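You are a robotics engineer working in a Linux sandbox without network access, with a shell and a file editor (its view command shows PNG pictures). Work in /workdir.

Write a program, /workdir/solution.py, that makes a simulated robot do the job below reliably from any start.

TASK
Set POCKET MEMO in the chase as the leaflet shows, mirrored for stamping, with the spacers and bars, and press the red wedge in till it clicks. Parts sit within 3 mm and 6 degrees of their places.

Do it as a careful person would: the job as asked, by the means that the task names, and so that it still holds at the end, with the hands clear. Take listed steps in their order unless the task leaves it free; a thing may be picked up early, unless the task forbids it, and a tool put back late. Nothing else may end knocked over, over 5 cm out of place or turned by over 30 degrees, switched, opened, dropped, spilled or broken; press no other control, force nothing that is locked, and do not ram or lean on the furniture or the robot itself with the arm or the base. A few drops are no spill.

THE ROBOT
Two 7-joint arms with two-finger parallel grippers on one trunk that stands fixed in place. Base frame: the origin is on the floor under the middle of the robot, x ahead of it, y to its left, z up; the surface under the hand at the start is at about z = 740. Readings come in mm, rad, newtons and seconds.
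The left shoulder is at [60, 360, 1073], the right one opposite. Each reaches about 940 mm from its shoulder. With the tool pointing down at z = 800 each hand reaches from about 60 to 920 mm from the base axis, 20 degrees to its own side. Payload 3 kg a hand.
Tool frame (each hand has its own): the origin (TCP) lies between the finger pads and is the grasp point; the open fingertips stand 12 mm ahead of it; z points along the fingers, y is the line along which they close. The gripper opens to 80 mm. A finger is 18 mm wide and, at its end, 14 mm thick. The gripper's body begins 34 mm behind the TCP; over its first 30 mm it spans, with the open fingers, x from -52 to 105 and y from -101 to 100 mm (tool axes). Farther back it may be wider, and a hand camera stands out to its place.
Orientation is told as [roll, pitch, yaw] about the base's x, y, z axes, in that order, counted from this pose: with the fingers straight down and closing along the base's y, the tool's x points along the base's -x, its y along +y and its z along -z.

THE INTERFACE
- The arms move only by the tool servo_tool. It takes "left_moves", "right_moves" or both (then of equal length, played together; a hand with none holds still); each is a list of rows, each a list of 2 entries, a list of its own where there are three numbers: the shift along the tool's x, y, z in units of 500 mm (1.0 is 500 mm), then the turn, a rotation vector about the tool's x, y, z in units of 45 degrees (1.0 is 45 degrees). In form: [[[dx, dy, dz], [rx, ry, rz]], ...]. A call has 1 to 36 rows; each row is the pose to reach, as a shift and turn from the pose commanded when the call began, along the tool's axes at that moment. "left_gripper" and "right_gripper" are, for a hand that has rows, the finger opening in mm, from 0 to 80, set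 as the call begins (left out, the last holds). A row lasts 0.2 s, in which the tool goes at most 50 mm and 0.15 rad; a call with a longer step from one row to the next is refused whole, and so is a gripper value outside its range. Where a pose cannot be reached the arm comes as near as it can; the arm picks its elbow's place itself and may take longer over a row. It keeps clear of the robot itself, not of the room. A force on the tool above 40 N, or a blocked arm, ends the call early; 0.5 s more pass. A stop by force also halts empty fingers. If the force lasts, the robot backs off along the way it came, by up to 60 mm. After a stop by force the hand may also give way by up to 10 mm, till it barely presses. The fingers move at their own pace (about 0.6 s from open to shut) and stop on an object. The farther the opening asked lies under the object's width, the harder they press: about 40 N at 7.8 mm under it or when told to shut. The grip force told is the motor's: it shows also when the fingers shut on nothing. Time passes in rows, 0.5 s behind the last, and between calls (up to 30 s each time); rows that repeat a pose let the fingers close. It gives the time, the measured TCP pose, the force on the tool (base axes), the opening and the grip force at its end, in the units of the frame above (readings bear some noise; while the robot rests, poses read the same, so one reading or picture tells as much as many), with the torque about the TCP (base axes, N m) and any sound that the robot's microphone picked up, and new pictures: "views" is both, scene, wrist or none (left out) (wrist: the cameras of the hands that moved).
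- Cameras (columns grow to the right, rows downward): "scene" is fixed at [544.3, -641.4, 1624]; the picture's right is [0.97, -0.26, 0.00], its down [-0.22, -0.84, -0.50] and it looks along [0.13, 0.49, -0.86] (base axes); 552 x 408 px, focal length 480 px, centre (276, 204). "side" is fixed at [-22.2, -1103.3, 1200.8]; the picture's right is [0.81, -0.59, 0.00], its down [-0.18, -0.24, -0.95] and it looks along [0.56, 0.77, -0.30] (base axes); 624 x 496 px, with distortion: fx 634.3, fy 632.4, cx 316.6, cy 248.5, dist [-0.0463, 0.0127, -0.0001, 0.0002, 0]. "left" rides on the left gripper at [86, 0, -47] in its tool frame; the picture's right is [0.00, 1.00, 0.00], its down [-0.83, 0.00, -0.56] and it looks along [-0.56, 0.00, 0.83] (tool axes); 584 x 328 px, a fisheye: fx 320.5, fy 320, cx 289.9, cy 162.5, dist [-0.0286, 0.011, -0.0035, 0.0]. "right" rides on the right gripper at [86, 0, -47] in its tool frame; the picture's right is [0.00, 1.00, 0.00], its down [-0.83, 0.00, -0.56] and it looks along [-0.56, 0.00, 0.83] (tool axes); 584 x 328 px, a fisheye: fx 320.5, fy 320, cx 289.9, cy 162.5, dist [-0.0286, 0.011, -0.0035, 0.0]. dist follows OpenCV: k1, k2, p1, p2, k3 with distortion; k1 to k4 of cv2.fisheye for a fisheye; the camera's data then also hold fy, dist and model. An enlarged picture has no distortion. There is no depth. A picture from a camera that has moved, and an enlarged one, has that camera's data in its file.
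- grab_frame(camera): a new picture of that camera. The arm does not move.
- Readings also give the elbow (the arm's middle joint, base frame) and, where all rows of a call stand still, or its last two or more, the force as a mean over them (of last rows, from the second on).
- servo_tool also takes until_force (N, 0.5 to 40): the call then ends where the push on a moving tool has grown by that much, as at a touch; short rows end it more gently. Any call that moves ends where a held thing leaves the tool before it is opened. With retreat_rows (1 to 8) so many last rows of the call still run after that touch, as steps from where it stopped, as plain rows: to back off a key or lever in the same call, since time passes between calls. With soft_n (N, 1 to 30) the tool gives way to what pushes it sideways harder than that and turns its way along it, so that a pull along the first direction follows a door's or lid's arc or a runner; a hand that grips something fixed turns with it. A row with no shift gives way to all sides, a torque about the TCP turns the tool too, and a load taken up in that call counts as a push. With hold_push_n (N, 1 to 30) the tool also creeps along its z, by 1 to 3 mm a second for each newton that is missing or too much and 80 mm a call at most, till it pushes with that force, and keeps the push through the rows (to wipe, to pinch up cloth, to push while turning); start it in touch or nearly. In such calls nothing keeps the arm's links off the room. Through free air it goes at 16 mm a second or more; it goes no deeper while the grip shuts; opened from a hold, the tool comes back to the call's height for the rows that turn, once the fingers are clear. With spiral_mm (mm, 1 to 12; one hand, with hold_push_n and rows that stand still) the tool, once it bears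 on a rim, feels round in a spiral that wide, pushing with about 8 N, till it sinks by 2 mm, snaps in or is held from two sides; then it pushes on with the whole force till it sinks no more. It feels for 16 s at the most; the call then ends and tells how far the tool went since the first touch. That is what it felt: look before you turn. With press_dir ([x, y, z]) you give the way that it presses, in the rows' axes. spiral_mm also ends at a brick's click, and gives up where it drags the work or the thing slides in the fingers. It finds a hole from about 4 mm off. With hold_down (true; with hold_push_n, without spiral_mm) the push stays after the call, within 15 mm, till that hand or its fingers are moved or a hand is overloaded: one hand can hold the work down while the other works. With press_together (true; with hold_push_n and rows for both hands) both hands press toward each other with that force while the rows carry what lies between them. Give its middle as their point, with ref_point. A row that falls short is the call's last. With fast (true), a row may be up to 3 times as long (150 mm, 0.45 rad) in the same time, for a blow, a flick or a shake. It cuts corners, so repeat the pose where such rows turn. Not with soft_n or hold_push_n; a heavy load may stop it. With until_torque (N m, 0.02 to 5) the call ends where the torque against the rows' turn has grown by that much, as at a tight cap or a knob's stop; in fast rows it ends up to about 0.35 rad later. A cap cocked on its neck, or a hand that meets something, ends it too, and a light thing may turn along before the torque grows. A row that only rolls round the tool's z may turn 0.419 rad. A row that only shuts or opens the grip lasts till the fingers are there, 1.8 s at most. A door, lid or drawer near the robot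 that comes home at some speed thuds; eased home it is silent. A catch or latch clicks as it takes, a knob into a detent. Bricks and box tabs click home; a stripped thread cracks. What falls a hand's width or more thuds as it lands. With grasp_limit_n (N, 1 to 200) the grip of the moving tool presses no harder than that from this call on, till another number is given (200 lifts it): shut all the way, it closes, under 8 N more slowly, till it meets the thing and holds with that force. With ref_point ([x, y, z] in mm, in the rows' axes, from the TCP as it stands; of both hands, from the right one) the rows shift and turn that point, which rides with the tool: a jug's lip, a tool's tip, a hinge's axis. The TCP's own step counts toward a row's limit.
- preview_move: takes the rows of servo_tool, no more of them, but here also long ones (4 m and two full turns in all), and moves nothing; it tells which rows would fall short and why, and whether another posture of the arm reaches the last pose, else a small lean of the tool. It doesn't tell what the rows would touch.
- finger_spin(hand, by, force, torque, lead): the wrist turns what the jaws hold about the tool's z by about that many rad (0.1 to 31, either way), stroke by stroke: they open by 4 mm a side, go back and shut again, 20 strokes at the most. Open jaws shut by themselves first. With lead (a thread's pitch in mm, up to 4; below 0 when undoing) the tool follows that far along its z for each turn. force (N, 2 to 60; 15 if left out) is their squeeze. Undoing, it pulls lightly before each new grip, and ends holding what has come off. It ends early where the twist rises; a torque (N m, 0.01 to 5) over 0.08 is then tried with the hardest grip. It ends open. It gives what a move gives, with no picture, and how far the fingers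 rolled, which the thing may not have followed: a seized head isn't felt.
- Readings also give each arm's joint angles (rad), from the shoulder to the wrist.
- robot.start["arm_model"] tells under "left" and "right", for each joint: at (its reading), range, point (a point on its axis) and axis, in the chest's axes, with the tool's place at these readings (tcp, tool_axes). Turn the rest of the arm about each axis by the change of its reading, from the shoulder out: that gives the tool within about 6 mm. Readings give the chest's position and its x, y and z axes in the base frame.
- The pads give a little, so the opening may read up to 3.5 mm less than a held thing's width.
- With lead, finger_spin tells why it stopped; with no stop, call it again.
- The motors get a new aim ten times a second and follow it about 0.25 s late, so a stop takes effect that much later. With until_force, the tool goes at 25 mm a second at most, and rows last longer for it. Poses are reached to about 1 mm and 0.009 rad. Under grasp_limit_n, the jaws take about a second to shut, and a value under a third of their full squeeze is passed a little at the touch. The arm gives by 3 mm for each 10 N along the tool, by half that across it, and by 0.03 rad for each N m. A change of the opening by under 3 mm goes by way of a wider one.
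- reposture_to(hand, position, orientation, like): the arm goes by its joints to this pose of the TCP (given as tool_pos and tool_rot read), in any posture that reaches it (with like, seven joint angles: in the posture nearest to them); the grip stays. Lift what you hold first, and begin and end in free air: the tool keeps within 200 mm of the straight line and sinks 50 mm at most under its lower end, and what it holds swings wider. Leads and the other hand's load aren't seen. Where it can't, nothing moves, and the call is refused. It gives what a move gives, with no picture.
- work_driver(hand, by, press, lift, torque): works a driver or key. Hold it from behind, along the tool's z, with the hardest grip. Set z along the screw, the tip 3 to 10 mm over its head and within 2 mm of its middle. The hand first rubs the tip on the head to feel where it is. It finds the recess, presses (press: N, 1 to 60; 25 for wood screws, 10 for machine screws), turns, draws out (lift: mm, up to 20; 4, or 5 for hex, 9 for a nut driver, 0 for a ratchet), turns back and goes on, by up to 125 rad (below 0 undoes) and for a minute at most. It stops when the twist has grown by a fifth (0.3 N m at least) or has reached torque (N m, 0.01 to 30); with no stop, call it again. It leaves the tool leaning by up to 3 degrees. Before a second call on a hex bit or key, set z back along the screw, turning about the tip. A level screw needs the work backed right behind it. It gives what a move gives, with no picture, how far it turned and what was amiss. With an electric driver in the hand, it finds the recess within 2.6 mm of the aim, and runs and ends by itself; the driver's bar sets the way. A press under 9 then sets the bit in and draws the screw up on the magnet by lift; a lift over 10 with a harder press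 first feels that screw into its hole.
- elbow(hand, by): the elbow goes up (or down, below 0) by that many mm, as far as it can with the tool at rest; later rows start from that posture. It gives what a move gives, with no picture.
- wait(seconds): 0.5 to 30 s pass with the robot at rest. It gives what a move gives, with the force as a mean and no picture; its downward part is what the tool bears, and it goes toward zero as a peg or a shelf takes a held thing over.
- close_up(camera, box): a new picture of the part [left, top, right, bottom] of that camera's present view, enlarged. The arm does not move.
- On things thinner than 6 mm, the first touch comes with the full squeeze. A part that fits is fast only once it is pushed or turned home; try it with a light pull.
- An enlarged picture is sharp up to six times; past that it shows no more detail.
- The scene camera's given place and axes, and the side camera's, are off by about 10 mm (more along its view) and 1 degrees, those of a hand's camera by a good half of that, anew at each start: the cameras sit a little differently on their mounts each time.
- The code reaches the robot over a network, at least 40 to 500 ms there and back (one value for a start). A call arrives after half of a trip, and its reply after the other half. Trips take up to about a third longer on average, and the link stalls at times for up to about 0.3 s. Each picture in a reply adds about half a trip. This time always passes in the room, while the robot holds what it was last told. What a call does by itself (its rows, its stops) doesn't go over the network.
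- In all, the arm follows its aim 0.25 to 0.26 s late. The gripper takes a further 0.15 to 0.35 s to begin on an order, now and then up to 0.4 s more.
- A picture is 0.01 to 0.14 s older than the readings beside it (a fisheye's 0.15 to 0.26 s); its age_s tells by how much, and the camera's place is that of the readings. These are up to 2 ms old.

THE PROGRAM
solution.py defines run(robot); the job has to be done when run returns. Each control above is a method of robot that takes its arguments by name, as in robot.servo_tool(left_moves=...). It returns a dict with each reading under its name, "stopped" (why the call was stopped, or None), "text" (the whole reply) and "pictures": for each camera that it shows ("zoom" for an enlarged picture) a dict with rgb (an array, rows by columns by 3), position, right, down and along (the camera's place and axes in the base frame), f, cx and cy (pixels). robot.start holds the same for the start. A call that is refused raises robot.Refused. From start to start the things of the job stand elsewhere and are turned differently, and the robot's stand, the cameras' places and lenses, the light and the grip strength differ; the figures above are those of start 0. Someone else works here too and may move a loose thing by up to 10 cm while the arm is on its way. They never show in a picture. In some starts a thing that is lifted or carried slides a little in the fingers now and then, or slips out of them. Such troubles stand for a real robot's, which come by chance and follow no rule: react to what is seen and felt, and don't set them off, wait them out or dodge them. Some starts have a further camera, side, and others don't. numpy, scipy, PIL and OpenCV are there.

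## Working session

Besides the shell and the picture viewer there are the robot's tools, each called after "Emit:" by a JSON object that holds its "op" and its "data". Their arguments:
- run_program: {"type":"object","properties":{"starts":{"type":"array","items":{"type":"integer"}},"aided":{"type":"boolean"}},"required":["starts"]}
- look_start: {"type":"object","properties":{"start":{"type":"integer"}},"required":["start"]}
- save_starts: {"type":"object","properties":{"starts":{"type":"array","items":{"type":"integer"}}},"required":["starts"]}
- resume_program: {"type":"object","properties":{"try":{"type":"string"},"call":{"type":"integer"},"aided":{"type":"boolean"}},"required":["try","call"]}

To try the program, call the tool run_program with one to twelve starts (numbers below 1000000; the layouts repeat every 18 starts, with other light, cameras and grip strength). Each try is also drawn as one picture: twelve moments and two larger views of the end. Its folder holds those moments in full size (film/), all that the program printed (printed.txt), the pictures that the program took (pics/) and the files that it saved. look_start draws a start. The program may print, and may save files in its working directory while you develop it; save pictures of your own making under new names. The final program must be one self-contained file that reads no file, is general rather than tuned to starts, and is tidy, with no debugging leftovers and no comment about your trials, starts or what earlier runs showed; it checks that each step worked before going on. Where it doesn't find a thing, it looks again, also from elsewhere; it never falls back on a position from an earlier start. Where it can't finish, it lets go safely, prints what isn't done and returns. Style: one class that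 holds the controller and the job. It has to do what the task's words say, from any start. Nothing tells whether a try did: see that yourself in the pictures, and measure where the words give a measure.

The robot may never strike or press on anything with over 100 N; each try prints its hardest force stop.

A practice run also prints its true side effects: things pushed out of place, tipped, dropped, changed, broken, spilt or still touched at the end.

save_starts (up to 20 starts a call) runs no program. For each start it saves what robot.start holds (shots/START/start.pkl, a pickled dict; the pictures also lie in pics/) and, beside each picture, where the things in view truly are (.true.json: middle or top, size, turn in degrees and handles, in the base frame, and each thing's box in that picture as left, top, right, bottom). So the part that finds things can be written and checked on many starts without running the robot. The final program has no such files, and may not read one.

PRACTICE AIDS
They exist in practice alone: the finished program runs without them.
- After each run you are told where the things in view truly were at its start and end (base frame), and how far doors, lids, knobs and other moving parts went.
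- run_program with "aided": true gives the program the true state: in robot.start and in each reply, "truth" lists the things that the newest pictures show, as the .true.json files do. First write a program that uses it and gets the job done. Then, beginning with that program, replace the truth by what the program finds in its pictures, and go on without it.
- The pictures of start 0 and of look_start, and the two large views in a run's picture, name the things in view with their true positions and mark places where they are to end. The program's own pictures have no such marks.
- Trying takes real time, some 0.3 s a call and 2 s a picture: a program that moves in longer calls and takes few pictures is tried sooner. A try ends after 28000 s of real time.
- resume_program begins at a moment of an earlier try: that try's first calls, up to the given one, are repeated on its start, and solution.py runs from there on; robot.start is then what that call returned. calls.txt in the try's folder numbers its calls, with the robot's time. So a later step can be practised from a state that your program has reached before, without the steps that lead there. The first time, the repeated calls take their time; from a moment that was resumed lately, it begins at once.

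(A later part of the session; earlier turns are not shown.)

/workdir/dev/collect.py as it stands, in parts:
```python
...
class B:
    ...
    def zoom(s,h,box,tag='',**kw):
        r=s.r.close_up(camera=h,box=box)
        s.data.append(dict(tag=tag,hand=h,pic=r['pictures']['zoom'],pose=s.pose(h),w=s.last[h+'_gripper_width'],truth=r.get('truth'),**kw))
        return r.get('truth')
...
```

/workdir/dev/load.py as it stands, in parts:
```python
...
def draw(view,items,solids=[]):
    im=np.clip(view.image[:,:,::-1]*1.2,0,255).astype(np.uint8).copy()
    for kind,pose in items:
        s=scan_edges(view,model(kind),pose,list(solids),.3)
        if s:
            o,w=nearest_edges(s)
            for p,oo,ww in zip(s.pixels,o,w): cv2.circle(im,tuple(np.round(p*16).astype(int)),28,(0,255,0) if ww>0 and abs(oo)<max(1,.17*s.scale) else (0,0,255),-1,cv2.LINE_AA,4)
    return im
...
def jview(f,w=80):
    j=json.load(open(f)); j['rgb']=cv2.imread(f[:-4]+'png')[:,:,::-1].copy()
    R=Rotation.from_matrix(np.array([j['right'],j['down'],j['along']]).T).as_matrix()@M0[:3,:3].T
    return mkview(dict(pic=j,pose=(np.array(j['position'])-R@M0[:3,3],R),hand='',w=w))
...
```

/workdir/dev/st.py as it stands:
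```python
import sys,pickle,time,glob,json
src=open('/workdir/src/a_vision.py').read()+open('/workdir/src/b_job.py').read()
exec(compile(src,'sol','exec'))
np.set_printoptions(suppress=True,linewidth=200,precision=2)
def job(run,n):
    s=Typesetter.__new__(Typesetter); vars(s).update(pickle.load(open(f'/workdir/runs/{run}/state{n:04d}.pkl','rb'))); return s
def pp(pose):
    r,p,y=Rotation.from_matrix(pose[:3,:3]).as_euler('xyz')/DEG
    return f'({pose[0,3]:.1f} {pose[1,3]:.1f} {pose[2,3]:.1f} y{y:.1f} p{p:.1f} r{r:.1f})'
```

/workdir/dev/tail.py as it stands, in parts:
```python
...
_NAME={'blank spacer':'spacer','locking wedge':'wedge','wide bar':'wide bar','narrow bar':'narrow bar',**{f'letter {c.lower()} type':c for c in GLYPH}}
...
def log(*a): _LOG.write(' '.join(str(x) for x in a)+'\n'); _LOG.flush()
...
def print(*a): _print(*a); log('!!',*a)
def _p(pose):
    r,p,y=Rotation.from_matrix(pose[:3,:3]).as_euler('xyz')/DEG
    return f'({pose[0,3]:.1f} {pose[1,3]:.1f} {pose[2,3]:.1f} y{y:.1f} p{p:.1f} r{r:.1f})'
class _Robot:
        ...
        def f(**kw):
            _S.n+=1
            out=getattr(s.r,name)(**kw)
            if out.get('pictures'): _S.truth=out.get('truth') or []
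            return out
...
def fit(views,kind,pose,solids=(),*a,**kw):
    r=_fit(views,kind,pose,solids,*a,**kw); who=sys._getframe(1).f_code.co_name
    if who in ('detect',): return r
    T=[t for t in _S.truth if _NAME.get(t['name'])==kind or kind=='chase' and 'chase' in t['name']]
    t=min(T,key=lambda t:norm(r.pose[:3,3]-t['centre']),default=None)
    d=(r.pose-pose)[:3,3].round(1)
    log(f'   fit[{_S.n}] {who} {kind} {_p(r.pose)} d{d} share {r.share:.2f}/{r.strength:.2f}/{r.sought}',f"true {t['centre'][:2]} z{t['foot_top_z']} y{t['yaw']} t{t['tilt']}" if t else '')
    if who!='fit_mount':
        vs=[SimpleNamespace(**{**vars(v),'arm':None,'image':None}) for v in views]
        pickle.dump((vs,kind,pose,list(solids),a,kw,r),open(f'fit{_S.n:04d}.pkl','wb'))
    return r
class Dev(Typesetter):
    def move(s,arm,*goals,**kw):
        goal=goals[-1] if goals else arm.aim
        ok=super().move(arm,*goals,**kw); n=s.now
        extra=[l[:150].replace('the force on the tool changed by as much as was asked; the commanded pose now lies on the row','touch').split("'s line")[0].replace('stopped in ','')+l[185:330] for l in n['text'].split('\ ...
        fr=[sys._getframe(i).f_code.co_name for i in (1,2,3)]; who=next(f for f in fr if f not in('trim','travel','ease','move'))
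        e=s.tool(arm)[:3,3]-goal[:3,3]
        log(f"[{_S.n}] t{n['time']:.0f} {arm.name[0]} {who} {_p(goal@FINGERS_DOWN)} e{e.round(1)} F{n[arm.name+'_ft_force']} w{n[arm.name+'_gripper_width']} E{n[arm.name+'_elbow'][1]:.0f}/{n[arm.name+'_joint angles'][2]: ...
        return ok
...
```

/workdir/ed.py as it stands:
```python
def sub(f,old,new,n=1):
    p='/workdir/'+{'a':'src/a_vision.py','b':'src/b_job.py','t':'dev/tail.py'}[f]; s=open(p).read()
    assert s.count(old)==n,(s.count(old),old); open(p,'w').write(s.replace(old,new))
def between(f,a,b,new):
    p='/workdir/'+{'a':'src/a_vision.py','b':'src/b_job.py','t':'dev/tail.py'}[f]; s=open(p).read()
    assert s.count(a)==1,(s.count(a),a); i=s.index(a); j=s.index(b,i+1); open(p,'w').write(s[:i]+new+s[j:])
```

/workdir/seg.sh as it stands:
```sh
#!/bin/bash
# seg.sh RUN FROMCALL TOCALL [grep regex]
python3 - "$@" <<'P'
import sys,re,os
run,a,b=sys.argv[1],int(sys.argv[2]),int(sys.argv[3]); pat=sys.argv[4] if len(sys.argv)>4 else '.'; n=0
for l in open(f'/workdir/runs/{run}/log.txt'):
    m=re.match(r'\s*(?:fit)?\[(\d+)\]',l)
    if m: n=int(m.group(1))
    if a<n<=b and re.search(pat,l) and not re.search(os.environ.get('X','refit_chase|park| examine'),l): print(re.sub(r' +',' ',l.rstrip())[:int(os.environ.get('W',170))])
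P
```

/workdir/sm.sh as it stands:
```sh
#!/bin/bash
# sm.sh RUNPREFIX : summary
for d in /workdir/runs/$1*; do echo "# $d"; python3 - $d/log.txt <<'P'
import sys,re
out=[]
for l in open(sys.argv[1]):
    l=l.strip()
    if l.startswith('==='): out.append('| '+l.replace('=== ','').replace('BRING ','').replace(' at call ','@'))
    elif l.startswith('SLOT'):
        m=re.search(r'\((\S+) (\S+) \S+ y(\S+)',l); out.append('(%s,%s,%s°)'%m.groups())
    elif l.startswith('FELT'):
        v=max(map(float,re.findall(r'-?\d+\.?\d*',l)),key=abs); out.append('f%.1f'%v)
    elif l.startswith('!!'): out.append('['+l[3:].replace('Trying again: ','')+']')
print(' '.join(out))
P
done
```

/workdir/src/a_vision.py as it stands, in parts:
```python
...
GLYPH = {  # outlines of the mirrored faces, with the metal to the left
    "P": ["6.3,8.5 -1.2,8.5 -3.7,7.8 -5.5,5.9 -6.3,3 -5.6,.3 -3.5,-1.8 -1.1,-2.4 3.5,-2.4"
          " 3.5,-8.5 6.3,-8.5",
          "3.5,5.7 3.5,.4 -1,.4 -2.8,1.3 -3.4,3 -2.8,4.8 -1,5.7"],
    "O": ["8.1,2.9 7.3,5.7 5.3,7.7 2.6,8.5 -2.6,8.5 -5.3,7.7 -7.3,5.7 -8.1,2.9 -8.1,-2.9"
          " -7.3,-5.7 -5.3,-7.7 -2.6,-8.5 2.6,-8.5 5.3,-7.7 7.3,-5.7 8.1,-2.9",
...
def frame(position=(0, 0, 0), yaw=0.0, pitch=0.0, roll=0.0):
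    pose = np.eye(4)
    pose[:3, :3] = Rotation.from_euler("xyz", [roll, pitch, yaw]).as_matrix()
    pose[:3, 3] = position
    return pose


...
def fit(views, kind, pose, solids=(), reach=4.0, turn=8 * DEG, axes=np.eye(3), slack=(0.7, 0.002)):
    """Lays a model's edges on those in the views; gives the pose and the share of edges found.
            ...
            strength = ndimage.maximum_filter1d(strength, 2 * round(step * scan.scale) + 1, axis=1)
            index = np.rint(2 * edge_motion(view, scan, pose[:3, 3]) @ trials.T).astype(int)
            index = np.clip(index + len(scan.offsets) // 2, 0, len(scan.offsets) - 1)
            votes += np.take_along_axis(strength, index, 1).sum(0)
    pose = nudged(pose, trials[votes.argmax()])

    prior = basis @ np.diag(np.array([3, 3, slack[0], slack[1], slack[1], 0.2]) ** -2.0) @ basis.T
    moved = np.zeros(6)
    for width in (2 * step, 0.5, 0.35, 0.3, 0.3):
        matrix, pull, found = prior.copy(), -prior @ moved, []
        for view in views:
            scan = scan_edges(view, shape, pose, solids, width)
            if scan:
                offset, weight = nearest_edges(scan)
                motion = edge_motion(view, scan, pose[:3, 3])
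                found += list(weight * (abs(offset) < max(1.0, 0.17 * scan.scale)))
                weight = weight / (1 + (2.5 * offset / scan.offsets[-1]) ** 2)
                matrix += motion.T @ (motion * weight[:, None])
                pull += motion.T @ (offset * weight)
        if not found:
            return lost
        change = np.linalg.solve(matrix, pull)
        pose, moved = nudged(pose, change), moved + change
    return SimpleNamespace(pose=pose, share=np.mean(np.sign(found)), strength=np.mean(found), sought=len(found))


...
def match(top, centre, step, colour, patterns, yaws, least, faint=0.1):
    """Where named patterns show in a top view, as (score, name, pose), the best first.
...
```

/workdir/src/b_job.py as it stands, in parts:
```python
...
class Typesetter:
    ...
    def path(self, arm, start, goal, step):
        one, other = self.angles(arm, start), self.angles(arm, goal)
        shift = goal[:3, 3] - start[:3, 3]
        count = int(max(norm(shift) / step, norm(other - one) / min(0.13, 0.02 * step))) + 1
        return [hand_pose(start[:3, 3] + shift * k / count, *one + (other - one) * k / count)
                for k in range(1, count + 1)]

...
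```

Emit:
{"op": "run_program", "data": {"starts": [0,1,4,13], "aided": true}}

```text
start 0: the program ran to its end; ended at 1118 s after 587 calls; force stops 0; side effects: none; picture: runs/031_start0/film.png
truly, at the start (base frame, mm): letter p type middle [583.0, -154.0, 752.0], turned 12.0 degrees; letter o type middle [937.0, -380.0, 752.0], turned -124.0 degrees; letter c type middle [855.0, -12.0, 752.0], turned 173.0 degrees; letter k type middle [834.0, -441.0, 752.0], turned -73.0 degrees; letter e type middle [535.0, -13.0, 752.0], turned 36.0 degrees; letter t type middle [686.0, -414.0, 752.0], turned 72.0 degrees; blank spacer middle [619.0, -373.0, 748.0], turned -37.0 degrees; letter m type middle [552.0, -71.0, 752.0], turned -179.0 degrees; letter e type middle [688.0, 342.0, 752.0], turned -59.0 degrees; letter m type middle [601.0, -37.0, 752.0], turned 62.0 degrees; letter o type middle [599.0, -332.0, 752.0], turned 123.0 degrees; blank spacer middle [736.0, 299.0, 748.0], turned 177.0 degrees; wide bar middle [637.0, 278.0, 747.0], turned 146.0 degrees; narrow bar middle [654.0, -480.0, 747.0], turned 174.0 degrees; locking wedge middle [744.0, -425.0, 748.0], turned -37.0 degrees; type galley middle [750.0, 115.0, 744.0], turned -90.0 degrees
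truly, at the end (base frame, mm): letter p type middle [753.0, -122.0, 760.0], turned -90.0 degrees; letter o type middle [714.0, -52.0, 760.0], turned 90.0 degrees; letter c type middle [753.0, -88.0, 760.0], turned -90.0 degrees; letter k type middle [753.0, -70.0, 760.0], turned -90.0 degrees; letter e type middle [752.0, -55.0, 760.0], turned -90.0 degrees; letter t type middle [752.0, -39.0, 760.0], turned -90.0 degrees; blank spacer middle [714.0, -37.0, 756.0], turned -90.0 degrees; letter m type middle [715.0, -108.0, 760.0], turned -90.0 degrees; letter e type middle [715.0, -90.0, 760.0], turned -90.0 degrees; letter m type middle [715.0, -72.0, 760.0], turned -90.0 degrees; letter o type middle [753.0, -105.0, 760.0], turned 90.0 degrees; blank spacer middle [715.0, -124.0, 756.0], turned 90.0 degrees; wide bar middle [734.0, -79.0, 755.0], turned 90.0 degrees; narrow bar middle [699.0, -81.0, 755.0], turned 90.0 degrees; locking wedge middle [686.0, -80.0, 757.0], turned -90.0 degrees
Trying again: the E has moved.
The wedge has clicked; all is in place.

start 1: the program ran to its end; ended at 1179 s after 606 calls; force stops 0; side effects: none; picture: runs/031_start1/film.png
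truly, at the start (base frame, mm): letter p type middle [790.0, -503.0, 752.0], turned 170.0 degrees; letter o type middle [756.0, -81.0, 752.0], turned 144.0 degrees; letter c type middle [575.0, 182.0, 752.0], turned -80.0 degrees; letter k type middle [748.0, -474.0, 752.0], turned 91.0 degrees; letter e type middle [585.0, 234.0, 752.0], turned -87.0 degrees; letter t type middle [709.0, -351.0, 756.0], turned -145.0 degrees; blank spacer middle [628.0, -460.0, 748.0], turned -115.0 degrees; letter m type middle [610.0, 103.0, 756.0], turned -91.0 degrees; letter e type middle [721.0, 204.0, 752.0], turned 110.0 degrees; letter m type middle [491.0, 200.0, 752.0], turned 3.0 degrees; letter o type middle [480.0, -169.0, 752.0], turned 27.0 degrees; blank spacer middle [709.0, 122.0, 752.0], turned 96.0 degrees; wide bar middle [489.0, -96.0, 747.0], turned -27.0 degrees; narrow bar middle [607.0, -579.0, 747.0], turned -99.0 degrees; locking wedge middle [703.0, -467.0, 748.0], turned 95.0 degrees; type galley middle [652.0, 58.0, 744.0], turned -90.0 degrees
truly, at the end (base frame, mm): letter p type middle [652.0, -172.0, 760.0], turned -90.0 degrees; letter o type middle [652.0, -155.0, 760.0], turned 90.0 degrees; letter c type middle [652.0, -137.0, 760.0], turned -90.0 degrees; letter k type middle [652.0, -120.0, 760.0], turned -90.0 degrees; letter e type middle [652.0, -104.0, 760.0], turned -90.0 degrees; letter t type middle [652.0, -89.0, 760.0], turned -90.0 degrees; blank spacer middle [614.0, -174.0, 756.0], turned -90.0 degrees; letter m type middle [614.0, -157.0, 760.0], turned -90.0 degrees; letter e type middle [614.0, -140.0, 760.0], turned -90.0 degrees; letter m type middle [614.0, -122.0, 760.0], turned -90.0 degrees; letter o type middle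 [614.0, -102.0, 760.0], turned -90.0 degrees; blank spacer middle [614.0, -87.0, 756.0], turned 90.0 degrees; wide bar middle [633.0, -130.0, 755.0], turned -90.0 degrees; narrow bar middle [598.0, -130.0, 755.0], turned -90.0 degrees; locking wedge middle [585.0, -130.0, 757.0], turned 90.0 degrees; letter f type middle [612.0, -253.0, 756.0], turned -94.0 degrees
Trying again: the O is not in the fingers as it should be.
The wedge has clicked; all is in place.

start 4: the program ran to its end; ended at 1290 s after 683 calls; force stops 0; side effects: none; picture: runs/031_start4/film.png
truly, at the start (base frame, mm): letter p type middle [823.0, -310.0, 752.0], turned 109.0 degrees; letter o type middle [602.0, -463.0, 752.0], turned -120.0 degrees; letter c type middle [573.0, 110.0, 756.0], turned 170.0 degrees; letter k type middle [481.0, -457.0, 752.0], turned -99.0 degrees; letter e type middle [448.0, 53.0, 752.0], turned 47.0 degrees; letter t type middle [646.0, -487.0, 752.0], turned 38.0 degrees; blank spacer middle [643.0, -286.0, 752.0], turned -145.0 degrees; letter m type middle [443.0, 99.0, 752.0], turned -69.0 degrees; letter e type middle [490.0, 82.0, 752.0], turned -125.0 degrees; letter m type middle [512.0, -56.0, 752.0], turned -76.0 degrees; letter o type middle [722.0, -324.0, 756.0], turned 28.0 degrees; blank spacer middle [741.0, -143.0, 748.0], turned -140.0 degrees; wide bar middle [479.0, 150.0, 747.0], turned -176.0 degrees; narrow bar middle [483.0, -165.0, 747.0], turned -40.0 degrees; locking wedge middle [830.0, -492.0, 748.0], turned 113.0 degrees; letter n type middle [705.0, 65.0, 756.0], turned -96.0 degrees
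truly, at the end (base frame, mm): letter p type middle [653.0, -172.0, 760.0], turned -90.0 degrees; letter o type middle [615.0, -102.0, 760.0], turned -90.0 degrees; letter c type middle [653.0, -137.0, 760.0], turned -90.0 degrees; letter k type middle [653.0, -120.0, 760.0], turned -90.0 degrees; letter e type middle [615.0, -140.0, 760.0], turned -90.0 degrees; letter t type middle [653.0, -89.0, 760.0], turned -90.0 degrees; blank spacer middle [615.0, -87.0, 756.0], turned -90.0 degrees; letter m type middle [615.0, -157.0, 760.0], turned -90.0 degrees; letter e type middle [653.0, -105.0, 760.0], turned -90.0 degrees; letter m type middle [615.0, -122.0, 760.0], turned -90.0 degrees; letter o type middle [653.0, -155.0, 760.0], turned 90.0 degrees; blank spacer middle [615.0, -174.0, 756.0], turned -90.0 degrees; wide bar middle [634.0, -131.0, 755.0], turned -90.0 degrees; narrow bar middle [599.0, -130.0, 755.0], turned 90.0 degrees; locking wedge middle [586.0, -130.0, 757.0], turned 90.0 degrees; letter f type middle [595.0, -270.0, 756.0], turned -95.0 degrees
Trying again: the O has moved.
Trying again: the left hand was stopped on its way.
Trying again: the chase is not where it was.
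Trying again: the chase is not where it was.
The wedge has clicked; all is in place.

start 13: the program ran to its end; ended at 1196 s after 608 calls; force stops 0; side effects: none; picture: runs/031_start13/film.png
truly, at the start (base frame, mm): letter p type middle [800.0, -435.0, 752.0], turned 47.0 degrees; letter o type middle [746.0, -341.0, 752.0], turned 22.0 degrees; letter c type middle [412.0, -77.0, 752.0], turned -124.0 degrees; letter k type middle [388.0, -191.0, 752.0], turned 121.0 degrees; letter e type middle [526.0, 80.0, 756.0], turned 144.0 degrees; letter t type middle [406.0, -280.0, 752.0], turned -46.0 degrees; blank spacer middle [563.0, -340.0, 752.0], turned -31.0 degrees; letter m type middle [453.0, 1.0, 752.0], turned 76.0 degrees; letter e type middle [532.0, 128.0, 756.0], turned -164.0 degrees; letter m type middle [703.0, -64.0, 752.0], turned 13.0 degrees; letter o type middle [706.0, -107.0, 752.0], turned 123.0 degrees; blank spacer middle [509.0, -9.0, 746.0], turned -80.0 degrees; wide bar middle [569.0, 322.0, 747.0], turned 48.0 degrees; narrow bar middle [638.0, -439.0, 747.0], turned -177.0 degrees; locking wedge middle [761.0, -512.0, 748.0], turned 133.0 degrees; type galley middle [600.0, 109.0, 744.0], turned -90.0 degrees
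truly, at the end (base frame, mm): letter p type middle [603.0, -122.0, 760.0], turned -90.0 degrees; letter o type middle [603.0, -105.0, 760.0], turned 90.0 degrees; letter c type middle [603.0, -87.0, 760.0], turned -90.0 degrees; letter k type middle [603.0, -70.0, 760.0], turned -90.0 degrees; letter e type middle [603.0, -54.0, 760.0], turned -90.0 degrees; letter t type middle [603.0, -38.0, 760.0], turned -90.0 degrees; blank spacer middle [565.0, -124.0, 756.0], turned -90.0 degrees; letter m type middle [565.0, -107.0, 760.0], turned -90.0 degrees; letter e type middle [565.0, -90.0, 760.0], turned -90.0 degrees; letter m type middle [565.0, -72.0, 760.0], turned -90.0 degrees; letter o type middle [565.0, -52.0, 760.0], turned 90.0 degrees; blank spacer middle [565.0, -37.0, 756.0], turned -90.0 degrees; wide bar middle [584.0, -80.0, 755.0], turned 90.0 degrees; narrow bar middle [549.0, -80.0, 755.0], turned 90.0 degrees; locking wedge middle [536.0, -80.0, 757.0], turned 90.0 degrees; letter f type middle [545.0, -220.0, 756.0], turned -95.0 degrees
The wedge has clicked; not seen in place: wide bar.
```

```bash
cd /workdir && ./sm.sh 031
```

```text
# /workdir/runs/031_start0
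| P@66 f-0.2 (-0.4,-0.3,0.5°) | O@90 f-0.8 (-0.4,-0.1,-0.1°) | C@115 | C@132 f-0.2 (-0.0,-0.1,1.8°) | K@155 f0.3 (-0.2,-0.7,-0.3°) | E@178 [the E has moved.] | E@186 f0.4 (-0.0,-0.0,-0.4°) | T@212 f-0.3 (-1.1,0.3,-0.4°) | wide bar@236 | wide bar@256 f0.3 (-0.9,0.3,0.1°) | spacer@287 | spacer@305 f0.1 (-0.3,0.1,0.2°) | M@337 f-0.5 (-0.4,0.1,0.1°) | E@363 | E@382 f-0.5 (-0.1,-0.1,-0.0°) | M@413 f-0.2 (0.1,0.2,-0.3°) | O@446 | O@465 f0.1 (-0.4,-0.0,0.4°) | spacer@491 f0.3 (-0.1,0.0,0.3°) | narrow bar@522 f-0.3 (0.3,-0.9,-0.4°) | wedge@548 f-0.3 f-0.5 (-0.3,-0.9,0.1°) | PRESS@578 [The wedge has clicked; all is in place.]
# /workdir/runs/031_start1
| P@66 f0.6 (-0.2,-0.1,0.3°) | O@93 [the O is not in the fingers as it should be.] | O@105 | O@126 f0.2 (-0.2,-0.3,-0.1°) | C@155 f-0.5 (0.4,0.3,0.2°) | K@180 f0.5 (-0.1,0.0,-0.4°) | E@207 f-0.3 (0.1,-0.1,-0.1°) | T@232 f0.7 (-0.8,0.1,0.1°) | wide bar@261 f-0.1 (-0.6,0.3,0.0°) | spacer@290 f-0.0 (-0.5,0.0,-0.3°) | M@326 f-0.5 (0.3,0.3,-0.2°) | E@354 | E@371 f-0.2 (-0.4,-0.4,-0.0°) | M@398 f-0.1 (-0.6,0.1,0.1°) | O@428 f0.3 (-0.2,0.2,-0.8°) | spacer@457 | spacer@474 | spacer@503 f0.1 (0.0,-0.2,0.5°) | narrow bar@541 f0.2 (0.3,0.0,0.2°) | wedge@570 f-1.1 f-1.2 (-0.3,-1.0,-0.2°) | PRESS@597 [The wedge has clicked; all is in place.]
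# /workdir/runs/031_start13
| P@66 | P@84 f-0.3 (-1.2,0.2,0.3°) (0.4,0.1,0.3°) | O@116 f-1.1 (-0.4,0.1,1.1°) | C@142 f0.3 (-0.1,0.3,0.8°) | K@167 f-0.8 (-0.6,0.2,0.3°) | E@197 f0.4 (-0.9,0.1,-1.2°) (0.3,0.2,-0.2°) | T@226 | T@245 f0.1 (-1.2,-0.5,-0.3°) | wide bar@271 f-0.5 (1.0,0.4,0.1°) | spacer@305 f0.9 (-0.2,0.2,0.1°) | M@339 | M@356 f0.5 (-0.3,0.1,0.1°) | E@383 f-0.2 (0.2,0.2,-0.2°) | M@411 f-0.1 (0.3,0.1,0.2°) | O@440 | O@459 f-0.2 (-0.3,0.0,0.0°) | spacer@485 | spacer@504 f0.4 (0.0,-0.1,-0.1°) | narrow bar@544 f0.2 (-0.4,-0.3,-0.0°) | wedge@571 f-0.3 f-1.5 (0.6,-1.0,-0.3°) | PRESS@599 [The wedge has clicked; not seen in place: wide bar.]
# /workdir/runs/031_start4
| P@66 | P@84 f0.5 (-0.4,0.1,0.1°) | O@106 [the O has moved.] | O@114 f0.5 (-0.1,0.1,-0.0°) | C@139 [the left hand was stopped on its way.] | C@193 | C@216 f-0.1 (-0.0,0.1,0.9°) | K@247 | K@265 f0.8 (-0.0,-0.7,0.1°) | E@287 f1.3 (0.9,0.8,0.1°) | T@314 | T@333 f0.8 (-0.6,0.0,-0.2°) | wide bar@357 [the chase is not where it was.] | wide bar@379 [the chase is not where it was.] | wide bar@398 f1.7 (0.8,0.7,0.1°) | spacer@428 | spacer@446 f0.5 (-0.9,-0.0,-0.2°) (-0.2,-0.1,-0.2°) | M@481 f-0.4 (-0.1,-0.1,0.1°) | E@512 f-0.1 (-0.7,-0.1,-0.3°) | M@539 f0.5 (-0.2,-0.1,0.1°) | O@566 f0.5 (-0.0,0.0,0.1°) | spacer@592 f1.1 (-0.2,-0.0,0.2°) | narrow bar@622 f0.6 (0.2,-0.8,-0.1°) | wedge@647 f-0.4 f-1.3 (0.3,-1.1,-0.1°) | PRESS@674 [The wedge has clicked; all is in place.]
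```

```bash
cd /workdir && X=zzz W=200 ./seg.sh 031_start4 139 216 'fit\[|STOP|!!|===' | awk '!/fit_fallen/ || !seen[$1]++' ; echo; X=zzz ./seg.sh 031_start4 357 410 'refit'; echo; X=zzz ./seg.sh 031_start13 599 620 'inspect wide'; echo; X=zzz ./seg.sh 031_start1 93 106 | cut -c1-150; echo;  X=zzz ./seg.sh 031_start1 465 505 'fit\[|STOP|!!|===|put_down'| cut -c1-150
```

```text
 fit[146] recognise C (573.3 110.1 755.6 y170.8 p-0.1 r0.0) d[0. 0.2 0.3] share 0.48/0.39/102 true [573.0, 110.0] z[744.0, 767.0] y170.0 t0
 fit[185] recognise C (573.5 110.1 755.3 y169.9 p-0.0 r0.1) d[0.2 0.2 0. ] share 0.80/0.65/102 true [573.0, 110.0] z[744.0, 767.0] y170.0 t0
 fit[187] take C (572.3 110.5 755.4 y170.0 p-0.0 r0.1) d[-1.1 0.3 0. ] share 0.68/0.53/59 true [573.0, 110.0] z[744.0, 767.0] y170.0 t0
[192] t392 l steer (651.5 -133.5 818.3 y-90.0 p0.0 r0.0) e[-58. 184.7 -7.3] F[-0.9, -1.9, -0.5] w0.3 E330/0.6 STOP row 7 (left hand): the held thing left the tool; the commanded pose is now the measur
!! Trying again: the left hand was stopped on its way.
=== BRING C at call 193
 fit[203] fit_fallen C (590.9 106.9 752.8 y-16.7 p89.4 r-94.8) d[-0. 0.1 -0.1] share 0.58/0.44/200 true [591.0, 107.0] z[744.0, 761.0] y-10.0 t90
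 fit[206] take C (590.7 107.3 752.7 y176.9 p-89.3 r-9.6) d[-0.2 0.2 0. ] share 0.88/0.70/49 true [591.0, 107.0] z[744.0, 761.0] y-10.0 t90
=== BRING C at call 216

 fit[373] refit_chase chase (619.7 -130.1 747.7 y-89.7 p-0.0 r-0.0) d[-0.4 -0.4 0. ] share 0.34/0.24/80 true [627.0, -130.0] z[740.0, 759.0] y-90.0 t0
 fit[373] refit_chase chase (619.8 -130.0 747.7 y-90.0 p-0.0 r-0.0) d[-0.3 -0.3 0. ] share 0.36/0.26/80 true [627.0, -130.0] z[740.0, 759.0] y-90.0 t0
 fit[392] refit_chase chase (619.4 -130.1 747.7 y-89.8 p-0.0 r-0.0) d[-0.8 -0.3 0. ] share 0.30/0.20/80 true [627.0, -130.0] z[740.0, 759.0] y-90.0 t0
 fit[392] refit_chase chase (619.7 -130.0 747.7 y-89.9 p-0.0 r-0.0) d[-0.5 -0.2 0. ] share 0.39/0.27/80 true [627.0, -130.0] z[740.0, 759.0] y-90.0 t0

 fit[605] inspect wide bar (584.2 -80.7 755.0 y-89.7 p-0.0 r0.0) d[0. 0. 0.] share 0.00/0.00/0 true [584.0, -80.0] z[748.0, 762.0] y90.0 t0

[94] t195 r steer (737.5 -31.3 869.6 y110.1 p28.0 r0.0) e[0.6 1. 1.4] F[-0.1, -0.4, 0.5] w79.8 E-215/0.2
[97] t199 r steer (672.0 -55.0 870.0 y110.1 p28.0 r0.0) e[ 0.4 -0.1 0.2] F[-0.3, 0.1, -0.1] w79.8 E-239/0.2
 fit[98] recognise O (756.3 -81.2 750.8 y144.7 p-0.2 r-0.2) d[-0.3 0. -0.6] share 0.76/0.57/121 true [756.0, -81.0] z[740.0, 763.0] y144.0 t0
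[99] t202 r steer (754.2 -79.8 810.4 y144.7 p-0.2 r-0.2) e[ 1. -1. -0.3] F[0.0, -0.8, 0.0] w35.9 E-307/0.5
 fit[100] take O (756.1 -81.5 750.8 y-35.5 p0.2 r0.2) d[-0.2 -0.3 0. ] share 0.94/0.74/63 true [756.0, -81.0] z[740.0, 763.0] y144.0 t0
[101] t204 r take (754.0 -80.1 782.3 y144.5 p-0.2 r-0.2) e[ 0.6 -0.1 -0.3] F[-0.3, -0.9, 0.8] w35.9 E-300/0.5
[102] t206 r take (754.0 -80.1 766.3 y144.5 p-0.2 r-0.2) e[0.6 0.7 0.4] F[0.4, 0.7, 0.1] w35.9 E-300/0.5
[103] t209 r take (754.0 -80.1 766.3 y144.5 p-0.2 r-0.2) e[0.7 0.7 0.7] F[-0.2, 0.9, 0.7] w21.2 E-300/0.5
[104] t212 r steer (651.5 -152.5 818.4 y90.0 p0.0 r0.0) e[ 0.1 -0.6 0. ] F[-0.2, -0.5, 0.8] w0.1 E-331/0.3
!! Trying again: the O is not in the fingers as it should be.
[105] t213 r recover (651.5 -152.7 818.4 y90.0 p0.0 r0.0) e[ 0.1 -0.4 -0.1] F[-0.9, 0.8, 0.2] w0.1 E-331/0.3 STOP row 1 (right hand): the held thing l
=== BRING O at call 105
[106] t216 r steer (651.4 -101.3 873.6 y90.1 p28.0 r-0.0) e[ 0.8 -0.8 0.1] F[-0.8, 0.7, -0.2] w80.0 E-252/0.2

[470] t908 l put_down (490.1 11.0 770.2 y90.0 p45.9 r0.0) e[-0.5 0.6 1. ] F[0.2, 0.1, -0.4] w10.5 E386/0.9
[471] t911 l put_down (490.1 11.0 758.7 y90.0 p45.9 r0.0) e[-0.4 0.1 4.1] F[0.4, 0.2, 0.7] w10.5 E384/0.9 STOP row 9 (left hand): touch
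[472] t913 l put_down (489.7 11.1 762.8 y89.8 p46.1 r0.0) e[0.1 0. 0. ] F[0.0, -0.9, 0.2] w25.4 E384/0.9
[473] t915 l put_down (489.7 21.9 805.4 y89.8 p46.1 r0.0) e[-1.4 1.2 -0.3] F[0.9, -0.1, -0.8] w25.4 E387/1.0
=== BRING spacer at call 474
 fit[489] fit_fallen spacer (489.5 4.7 750.9 y178.9 p0.1 r-90.2) d[-0.2 -0.2 -0.2] share 0.77/0.57/156 true [490.0, 5.0] z[740.0, 762.0] y-1.0 t90
 fit[489] fit_fallen spacer (489.5 4.7 750.9 y-1.1 p-0.1 r90.2) d[-0.2 -0.2 -0.2] share 0.77/0.57/156 true [490.0, 5.0] z[740.0, 762.0] y-1.0 t90
 fit[489] fit_fallen spacer (489.5 4.7 750.9 y-1.1 p-0.1 r-89.8) d[-0.2 -0.2 -0.2] share 0.77/0.57/156 true [490.0, 5.0] z[740.0, 762.0] y-1.0 t90
 fit[489] fit_fallen spacer (489.5 4.7 750.9 y178.9 p0.1 r89.8) d[-0.2 -0.2 -0.2] share 0.77/0.57/156 true [490.0, 5.0] z[740.0, 762.0] y-1.0 t90
 fit[489] fit_fallen spacer (489.4 4.2 751.5 y164.0 p88.0 r166.8) d[-0.3 -0.7 0.3] share 0.44/0.25/156 true [490.0, 5.0] z[740.0, 762.0] y-1.0 t90
 fit[489] fit_fallen spacer (490.3 5.8 751.2 y91.2 p1.7 r177.7) d[0.5 1. 0. ] share 0.31/0.16/156 true [490.0, 5.0] z[740.0, 762.0] y-1.0 t90
 fit[489] fit_fallen spacer (490.3 5.8 751.2 y-88.8 p-1.7 r-177.7) d[0.5 1. 0. ] share 0.31/0.16/156 true [490.0, 5.0] z[740.0, 762.0] y-1.0 t90
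 fit[489] fit_fallen spacer (489.4 4.2 751.5 y-19.2 p-88.0 r16.4) d[-0.3 -0.7 0.3] share 0.45/0.25/156 true [490.0, 5.0] z[740.0, 762.0] y-1.0 t90
 fit[489] fit_fallen spacer (490.3 5.8 751.2 y-88.7 p-1.7 r2.4) d[0.6 1. 0.1] share 0.31/0.15/156 true [490.0, 5.0] z[740.0, 762.0] y-1.0 t90
 fit[489] fit_fallen spacer (489.4 4.2 751.5 y160.8 p88.0 r-16.4) d[-0.3 -0.7 0.3] share 0.45/0.25/156 true [490.0, 5.0] z[740.0, 762.0] y-1.0 t90
 fit[489] fit_fallen spacer (489.4 4.2 751.5 y-16.0 p-88.0 r-166.8) d[-0.3 -0.7 0.3] share 0.44/0.25/156 true [490.0, 5.0] z[740.0, 762.0] y-1.0 t90
 fit[489] fit_fallen spacer (490.3 5.8 751.2 y91.3 p1.7 r-2.4) d[0.6 1. 0.1] share 0.31/0.15/156 true [490.0, 5.0] z[740.0, 762.0] y-1.0 t90
 fit[489] fit_fallen spacer (488.6 6.0 751.5 y179.6 p0.3 r-179.8) d[-1.1 1.1 0.4] share 0.33/0.20/156 true [490.0, 5.0] z[740.0, 762.0] y-1.0 t90
 fit[489] fit_fallen spacer (490.4 4.4 751.1 y-90.7 p0.6 r89.4) d[ 0.7 -0.5 -0. ] share 0.31/0.16/156 true [490.0, 5.0] z[740.0, 762.0] y-1.0 t90
 fit[489] fit_fallen spacer (490.7 5.7 750.5 y154.7 p-87.8 r112.1) d[ 1. 0.9 -0.6] share 0.26/0.12/156 true [490.0, 5.0] z[740.0, 762.0] y-1.0 t90
 fit[489] fit_fallen spacer (490.7 5.7 750.5 y-25.3 p87.8 r-112.1) d[ 1. 0.9 -0.6] share 0.26/0.12/156 true [490.0, 5.0] z[740.0, 762.0] y-1.0 t90
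 fit[489] fit_fallen spacer (490.4 4.4 751.1 y89.3 p-0.6 r90.6) d[ 0.7 -0.5 -0. ] share 0.31/0.16/156 true [490.0, 5.0] z[740.0, 762.0] y-1.0 t90
 fit[489] fit_fallen spacer (488.6 6.0 751.5 y179.5 p0.3 r-0.0) d[-1.1 1.1 0.4] share 0.33/0.20/156 true [490.0, 5.0] z[740.0, 762.0] y-1.0 t90
 fit[489] fit_fallen spacer (488.6 6.0 751.5 y-0.5 p-0.3 r0.0) d[-1.1 1.1 0.4] share 0.33/0.20/156 true [490.0, 5.0] z[740.0, 762.0] y-1.0 t90
 fit[489] fit_fallen spacer (488.6 6.0 751.5 y-0.4 p-0.3 r179.8) d[-1.1 1.1 0.4] share 0.33/0.20/156 true [490.0, 5.0] z[740.0, 762.0] y-1.0 t90
 fit[489] fit_fallen spacer (490.4 4.4 751.1 y89.3 p-0.6 r-89.4) d[ 0.7 -0.5 -0. ] share 0.31/0.16/156 true [490.0, 5.0] z[740.0, 762.0] y-1.0 t90
 fit[489] fit_fallen spacer (490.4 4.4 751.1 y-90.7 p0.6 r-90.6) d[ 0.7 -0.5 -0. ] share 0.31/0.16/156 true [490.0, 5.0] z[740.0, 762.0] y-1.0 t90
 fit[489] fit_fallen spacer (490.7 5.7 750.4 y159.7 p-87.8 r-73.0) d[ 1. 0.9 -0.7] share 0.26/0.13/156 true [490.0, 5.0] z[740.0, 762.0] y-1.0 t90
 fit[489] fit_fallen spacer (490.7 5.7 750.4 y-20.3 p87.8 r73.0) d[ 1. 0.9 -0.7] share 0.26/0.13/156 true [490.0, 5.0] z[740.0, 762.0] y-1.0 t90
 fit[491] take spacer (489.7 4.2 750.9 y179.8 p0.1 r-90.2) d[ 0.2 -0.5 -0. ] share 1.00/0.74/29 true [490.0, 5.0] z[740.0, 762.0] y-1.0 t90
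[499] t983 l put_down (490.1 8.2 770.3 y90.0 p45.9 r0.0) e[ 0.2 -1.5 0.1] F[0.6, -1.1, 0.7] w10.9 E251/0.2
[500] t986 l put_down (490.1 8.2 758.8 y90.0 p45.9 r0.0) e[0.4 0.1 0.9] F[-0.8, -0.5, 1.0] w10.9 E252/0.2 STOP row 10 (left hand): touch
[501] t988 l put_down (490.5 8.3 759.7 y89.8 p46.1 r0.2) e[0. 0. 0.] F[-0.1, -0.2, 0.4] w26.0 E252/0.2
[502] t990 l put_down (490.6 19.1 805.4 y89.8 p46.1 r0.2) e[-0.3 -0. 0.5] F[-1.1, 0.4, 0.0] w26.0 E265/0.2
=== BRING spacer at call 503
```

```bash
cd /workdir && python3 - <<'P'
from ed import *
sub('t',"if who in ('detect',): return r","if who in ('detect','fit_fallen'): return r")
sub('t',"class Dev(Typesetter):","""_ff=fit_fallen
def fit_fallen(views,kind,pose,*a):
    r=_ff(views,kind,pose,*a)
    t=min([t for t in _S.truth if _NAME.get(t['name'])==kind],key=lambda t:norm(r.pose[:3,3]-t['centre']),default=None)
    log(f'   fit[{_S.n}] FALLEN {kind} {_p(r.pose)} d{(r.pose-pose)[:3,3].round(1)} share {r.share:.2f}/{r.strength:.2f}/{r.sought}',f"true {t['centre'][:2]} z{t['foot_top_z']} y{t['yaw']} t{t['tilt']}" if t else '')
    pickle.dump(([SimpleNamespace(**{**vars(v),'arm':None,'image':None}) for v in views],kind,pose,a[1],a,{},r),open(f'fit{_S.n:04d}.pkl','wb'))
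    return r
class Dev(Typesetter):""")
P
cat > dev/showfit.py <<'P'
exec(open('/workdir/dev/st.py').read())
sys.path.insert(0,'/workdir/dev'); from load import jview,draw
def pics(run):
    fs=sorted(glob.glob(f'/workdir/runs/{run}/pics/*zoom.json'),key=lambda f:int(f.split('/')[-1].split('_')[0]))
    calls=[int(l.split()[0]) for l in open(f'/workdir/runs/{run}/calls.txt') if 'close_up' in l]
    return dict(zip(calls[::-1],fs[::-1]))
def loadfit(run,n):
    vs,kind,pose,solids,a,kw,r=pickle.load(open(f'/workdir/runs/{run}/fit{n:04d}.pkl','rb')); P=pics(run)
    for v in vs: v.image=jview(P[v.n]).image
    return vs,kind,pose,solids,a,kw,r
if __name__=='__main__':
    ims=[]
    for arg in sys.argv[1:]:
        run,n=arg.split(':'); vs,kind,pose,solids,a,kw,r=loadfit(run,int(n))
        ims+=[cv2.resize(draw(v,[(kind,r.pose)],solids),(500,500),interpolation=cv2.INTER_AREA) for v in vs]
    while len(ims)>3 and len(ims)%3: ims.append(ims[0]*0)
    cv2.imwrite('/workdir/pics/m.png',np.vstack([np.hstack(ims[i:i+3]) for i in range(0,len(ims),3)]))
P
python3 dev/showfit.py 031_start4:146 031_start4:373; grep CAL runs/031_start4/log.txt; X=zzz ./seg.sh 031_start1 457 470 | cut -c1-150; X=zzz ./seg.sh 031_start4 366 374 | cut -c1-150
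```

```text
CAL left [ 85.9   7.1 -35.4] (620.0 -129.7 748.8 y-90.0 p0.2 r0.1)
CAL right [ 80.4   1.2 -49.8] (620.1 -129.7 747.7 y-90.0 p0.1 r0.2)
[458] t881 l steer (709.1 68.5 871.0 y-89.9 p28.0 r-0.0) e[ 0.4 0.1 -1. ] F[-0.6, -0.1, 0.4] w79.0 E249/0.5
[461] t884 l steer (639.2 68.4 870.7 y-89.9 p28.0 r-0.0) e[-1.3 0.7 -0.8] F[-0.1, -0.3, 0.1] w79.0 E271/0.5
 fit[462] recognise spacer (706.9 122.1 754.2 y98.0 p0.0 r-90.0) d[ 0.2 0.5 -1.1] share 0.67/0.40/43 true [709.0, 122.0] z[744.0, 761.0] y96.0 t0
[463] t890 l steer (708.8 122.4 810.4 y-172.0 p-20.0 r0.0) e[ 0.7 -1.4 -0.1] F[0.4, -0.8, 0.2] w25.4 E359/0.8
 fit[464] take spacer (710.0 121.9 754.3 y99.0 p0.0 r-90.0) d[ 3.1 -0.2 0. ] share 0.62/0.43/29 true [709.0, 122.0] z[744.0, 761.0] y96.0 t0
[465] t892 l take (712.0 122.2 783.5 y-171.0 p-20.0 r0.0) e[-0.2 -0. -0.6] F[0.1, -0.3, -0.6] w25.4 E354/0.8
[466] t894 l take (712.0 122.2 767.5 y-171.0 p-20.0 r0.0) e[ 0.4 0.2 -0.3] F[0.8, 0.7, 0.1] w25.4 E348/0.8
[467] t896 l take (712.0 122.2 767.5 y-171.0 p-20.0 r0.0) e[ 0.4 0.2 -0.1] F[-0.2, 1.0, 0.3] w10.5 E348/0.8
[469] t906 l steer (490.1 11.0 810.4 y90.0 p45.9 r0.0) e[0.8 1.1 0.5] F[0.6, 0.3, -0.3] w10.5 E376/1.0
[470] t908 l put_down (490.1 11.0 770.2 y90.0 p45.9 r0.0) e[-0.5 0.6 1. ] F[0.2, 0.1, -0.4] w10.5 E386/0.9
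[367] t735 l take (477.9 150.5 772.8 y-176.0 p0.0 r-0.0) e[-1.8 0.1 -0.8] F[-0.2, -0.5, -0.6] w30.3 E351/0.5
[368] t736 l take (477.9 150.5 772.8 y-176.0 p0.0 r-0.0) e[ 0.4 0.2 -0.2] F[0.4, 0.0, -0.6] w30.3 E352/0.5
[369] t738 l take (477.9 150.5 756.8 y-176.0 p0.0 r-0.0) e[ 0.7 -0.2 0.3] F[-0.1, -0.1, -0.3] w30.3 E346/0.4
[370] t740 l take (477.9 150.5 756.8 y-176.0 p0.0 r-0.0) e[ 0.7 -0.2 0.3] F[0.0, 0.3, -0.3] w15.2 E345/0.4
[371] t745 l steer (632.6 -129.7 818.3 y-90.0 p0.0 r0.0) e[ 0.5 -1.5 -0.5] F[-0.2, -0.8, 0.1] w15.2 E187/0.3
 fit[372] view_held wide bar (632.9 -131.5 808.6 y-90.5 p0.3 r0.2) d[-0.2 0.3 1.1] share 0.86/0.57/22 true [633.0, -131.0] z[801.0, 815.0] y-90.0 t0
 fit[373] refit_chase chase (619.7 -130.1 747.7 y-89.7 p-0.0 r-0.0) d[-0.4 -0.4 0. ] share 0.34/0.24/80 true [627.0, -130.0] z[740.0, 759.0] y-90.0 t0
 fit[373] refit_chase chase (619.8 -130.0 747.7 y-90.0 p-0.0 r-0.0) d[-0.3 -0.3 0. ] share 0.36/0.26/80 true [627.0, -130.0] z[740.0, 759.0] y-90.0 t0
!! Trying again: the chase is not where it was.
[374] t746 l recover (632.8 -130.2 818.1 y-90.0 p0.0 r0.0) e[ 0.2 -1. -0.4] F[0.2, 0.0, -0.8] w15.2 E187/0.3
```

View /workdir/pics/m.png

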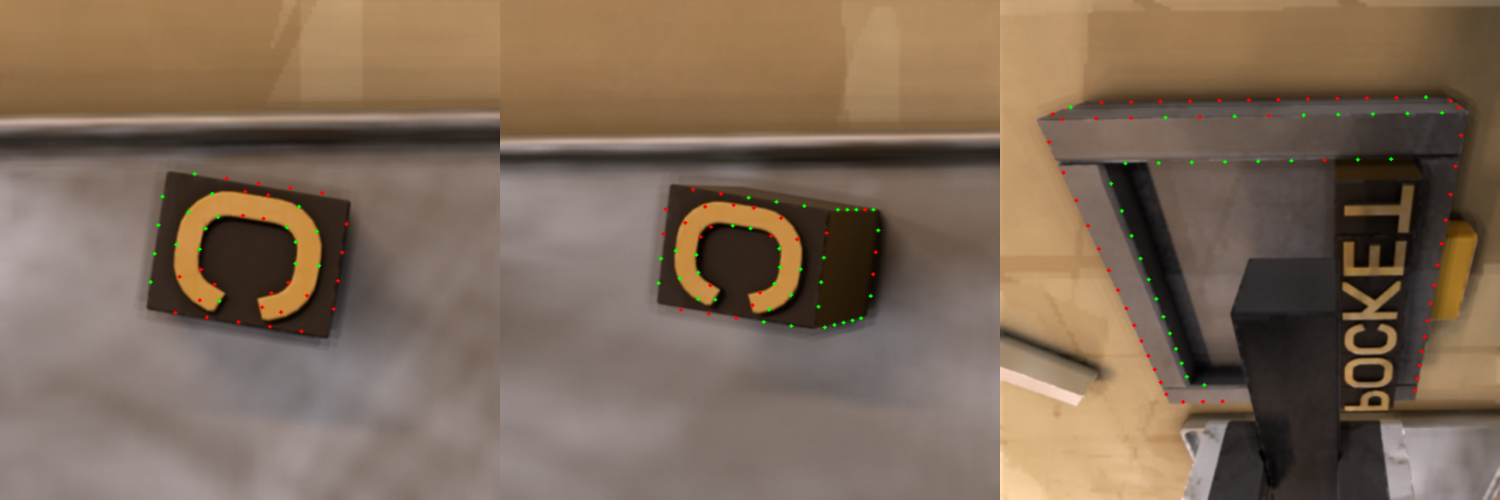

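```bash
cd /workdir && grep -h 'calibrate.*STOP' runs/031_*/log.txt | cut -c1-150; python3 - <<'P'
from ed import *
sub('a','''    for width in (2 * step, 0.5, 0.35, 0.3, 0.3):
        matrix, pull, found = prior.copy(), -prior @ moved, []''','''    for width in (2 * step, 0.5, 0.4, 0.4, 0.5):
        matrix, pull, found, close = prior.copy(), -prior @ moved, [], []''')
sub('a','''                found += list(weight * (abs(offset) < max(1.0, 0.17 * scan.scale)))
                weight = weight / (1 + (2.5 * offset / scan.offsets[-1]) ** 2)
''','''                found += list((weight > 0.27) & (abs(offset) < 0.75 * scan.offsets[-1]))
                weight = weight / (1 + (2.5 * offset / scan.offsets[-1]) ** 2)
                close += list(weight)
''')
sub('a','share=np.mean(np.sign(found)), strength=np.mean(found)','share=np.mean(found), strength=np.mean(close)')
P
cat > dev/shares.py <<'P'
import sys; sys.path.insert(0,'/workdir/dev'); from showfit import *
import re,os
out={}; rng=np.random.default_rng(0)
for run in sys.argv[1:]:
    seen={}
    for l in open(f'/workdir/runs/{run}/log.txt'):
        m=re.match(r'\s*fit\[(\d+)\] (\w+)',l)
        if m and m.group(2) not in('fit_mount','fit_fallen','FALLEN','inspect'): seen[int(m.group(1))]=m.group(2)
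    for n,who in seen.items():
        vs,kind,pose,solids,a,kw,r=loadfit(run,n); k='type' if kind in GLYPH else kind
        if k in('type','chase') and rng.random()<.5 and r.share>.6: continue
        f=fit(vs,kind,r.pose,solids,*a,**kw); o=out.setdefault((who,k),([],[])); o[0].append(f.share)
        if who!='view_held':
            an=rng.uniform(0,7); g=fit(vs,kind,r.pose@frame((np.cos(an)*20,np.sin(an)*20,0),.6),solids,*a,**kw); o[1].append(g.share)
for k,(a,b) in sorted(out.items()): print(k,len(a),np.sort(a)[:5],np.median(a).round(2),'false',np.sort(b)[::-1][:4])
P
python3 dev/shares.py 031_start0 031_start1 031_start4 031_start13
```

```text
[49] t82 l calibrate (720.2 -79.9 748.6 y-90.0 p0.0 r0.0) e[ 0.2 -0.6 11.7] F[-0.1, 0.2, 0.2] w0.1 E196/0.4 STOP row 11 (left hand): touch
[66] t119 r calibrate (720.2 -79.8 748.9 y90.0 p0.0 r0.0) e[-0.2  0.  11.4] F[-0.1, 0.1, 0.4] w0.0 E-292/0.3 STOP row 11 (right hand): touch
[49] t82 l calibrate (620.0 -129.7 749.1 y-90.0 p0.0 r0.0) e[ 0.1  0.7 11.1] F[0.3, -0.3, 0.9] w0.0 E200/0.4 STOP row 12 (left hand): touch
[66] t118 r calibrate (620.0 -129.8 749.0 y90.1 p0.0 r0.0) e[ 0.2 -0.2 11.4] F[-0.1, 0.1, 0.3] w0.0 E-322/0.3 STOP row 10 (right hand): touch
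[49] t85 l calibrate (570.0 -79.7 748.8 y-90.0 p0.0 r0.0) e[ 0.8  0.6 11.7] F[0.8, -0.4, 0.0] w0.2 E237/0.5 STOP row 11 (left hand): touch
[66] t122 r calibrate (570.1 -79.8 749.0 y90.0 p0.0 r0.0) e[ 0.  -0.2 11.5] F[0.4, 0.5, 0.9] w0.0 E-301/0.4 STOP row 12 (right hand): touch
[49] t80 l calibrate (620.0 -129.7 749.9 y-90.0 p0.0 r0.0) e[-0.2 -0.2 10.5] F[-0.2, -0.8, 0.3] w0.1 E204/0.5 STOP row 12 (left hand): touch
[66] t115 r calibrate (620.1 -129.7 748.7 y90.0 p0.0 r0.0) e[ 0.   0.2 11.6] F[0.4, 0.5, -1.0] w0.0 E-317/0.3 STOP row 12 (right hand): touch
('check_slot', 'narrow bar') 4 [0.828 0.944 1.    1.   ] 0.97 false [0.524 0.5   0.368 0.25 ]
('check_slot', 'spacer') 9 [0.889 1.    1.    1.    1.   ] 1.0 false [0.417 0.333 0.222 0.176]
('check_slot', 'type') 30 [0.814 0.818 0.836 0.841 0.841] 0.9 false [0.448 0.396 0.382 0.355]
('check_slot', 'wedge') 4 [0.786 0.885 0.962 1.   ] 0.92 false [0.318 0.278 0.25  0.053]
('check_slot', 'wide bar') 4 [0.87  0.947 0.976 1.   ] 0.96 false [0.259 0.24  0.167 0.163]
('recognise', 'narrow bar') 4 [0.838 0.882 0.956 1.   ] 0.92 false [0.75  0.569 0.559 0.552]
('recognise', 'spacer') 11 [0.271 0.744 0.92  0.947 0.965] 0.98 false [0.269 0.228 0.22  0.217]
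('recognise', 'type') 34 [0.837 0.921 0.925 0.939 0.941] 0.98 false [0.225 0.213 0.208 0.179]
('recognise', 'wedge') 4 [0.544 0.662 0.662 0.838] 0.66 false [0.386 0.325 0.313 0.241]
('recognise', 'wide bar') 7 [0.463 0.573 0.585 0.598 0.61 ] 0.6 false [0.528 0.511 0.42  0.37 ]
('refit_chase', 'chase') 76 [0.672 0.684 0.7   0.75  0.75 ] 0.96 false [0.565 0.408 0.397 0.395]
('refit_chase', 'wedge') 4 [1. 1. 1. 1.] 1.0 false [0.48  0.455 0.333 0.192]
('take', 'narrow bar') 4 [1. 1. 1. 1.] 1.0 false [0.438 0.364 0.267 0.13 ]
('take', 'spacer') 13 [0.655 0.719 0.966 1.    1.   ] 1.0 false [0.545 0.212 0.192 0.184]
('take', 'type') 35 [0.016 0.127 0.898 0.918 0.952] 1.0 false [0.409 0.254 0.254 0.25 ]
('take', 'wedge') 4 [0.762 0.952 0.976 1.   ] 0.96 false [0.167 0.104 0.098 0.083]
('take', 'wide bar') 7 [0.868 0.868 0.895 0.974 1.   ] 0.97 false [0.278 0.241 0.216 0.167]
('view_held', 'narrow bar') 4 [0.96 1.   1.   1.  ] 1.0 false []
('view_held', 'spacer') 8 [0.938 0.952 0.964 1.    1.   ] 1.0 false []
('view_held', 'type') 21 [0.873 0.897 0.905 0.908 0.932] 0.95 false []
('view_held', 'wedge') 4 [0.829 0.946 0.964 1.   ] 0.96 false []
('view_held', 'wide bar') 6 [0.9   0.909 0.95  0.952 1.   ] 0.95 false []
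```

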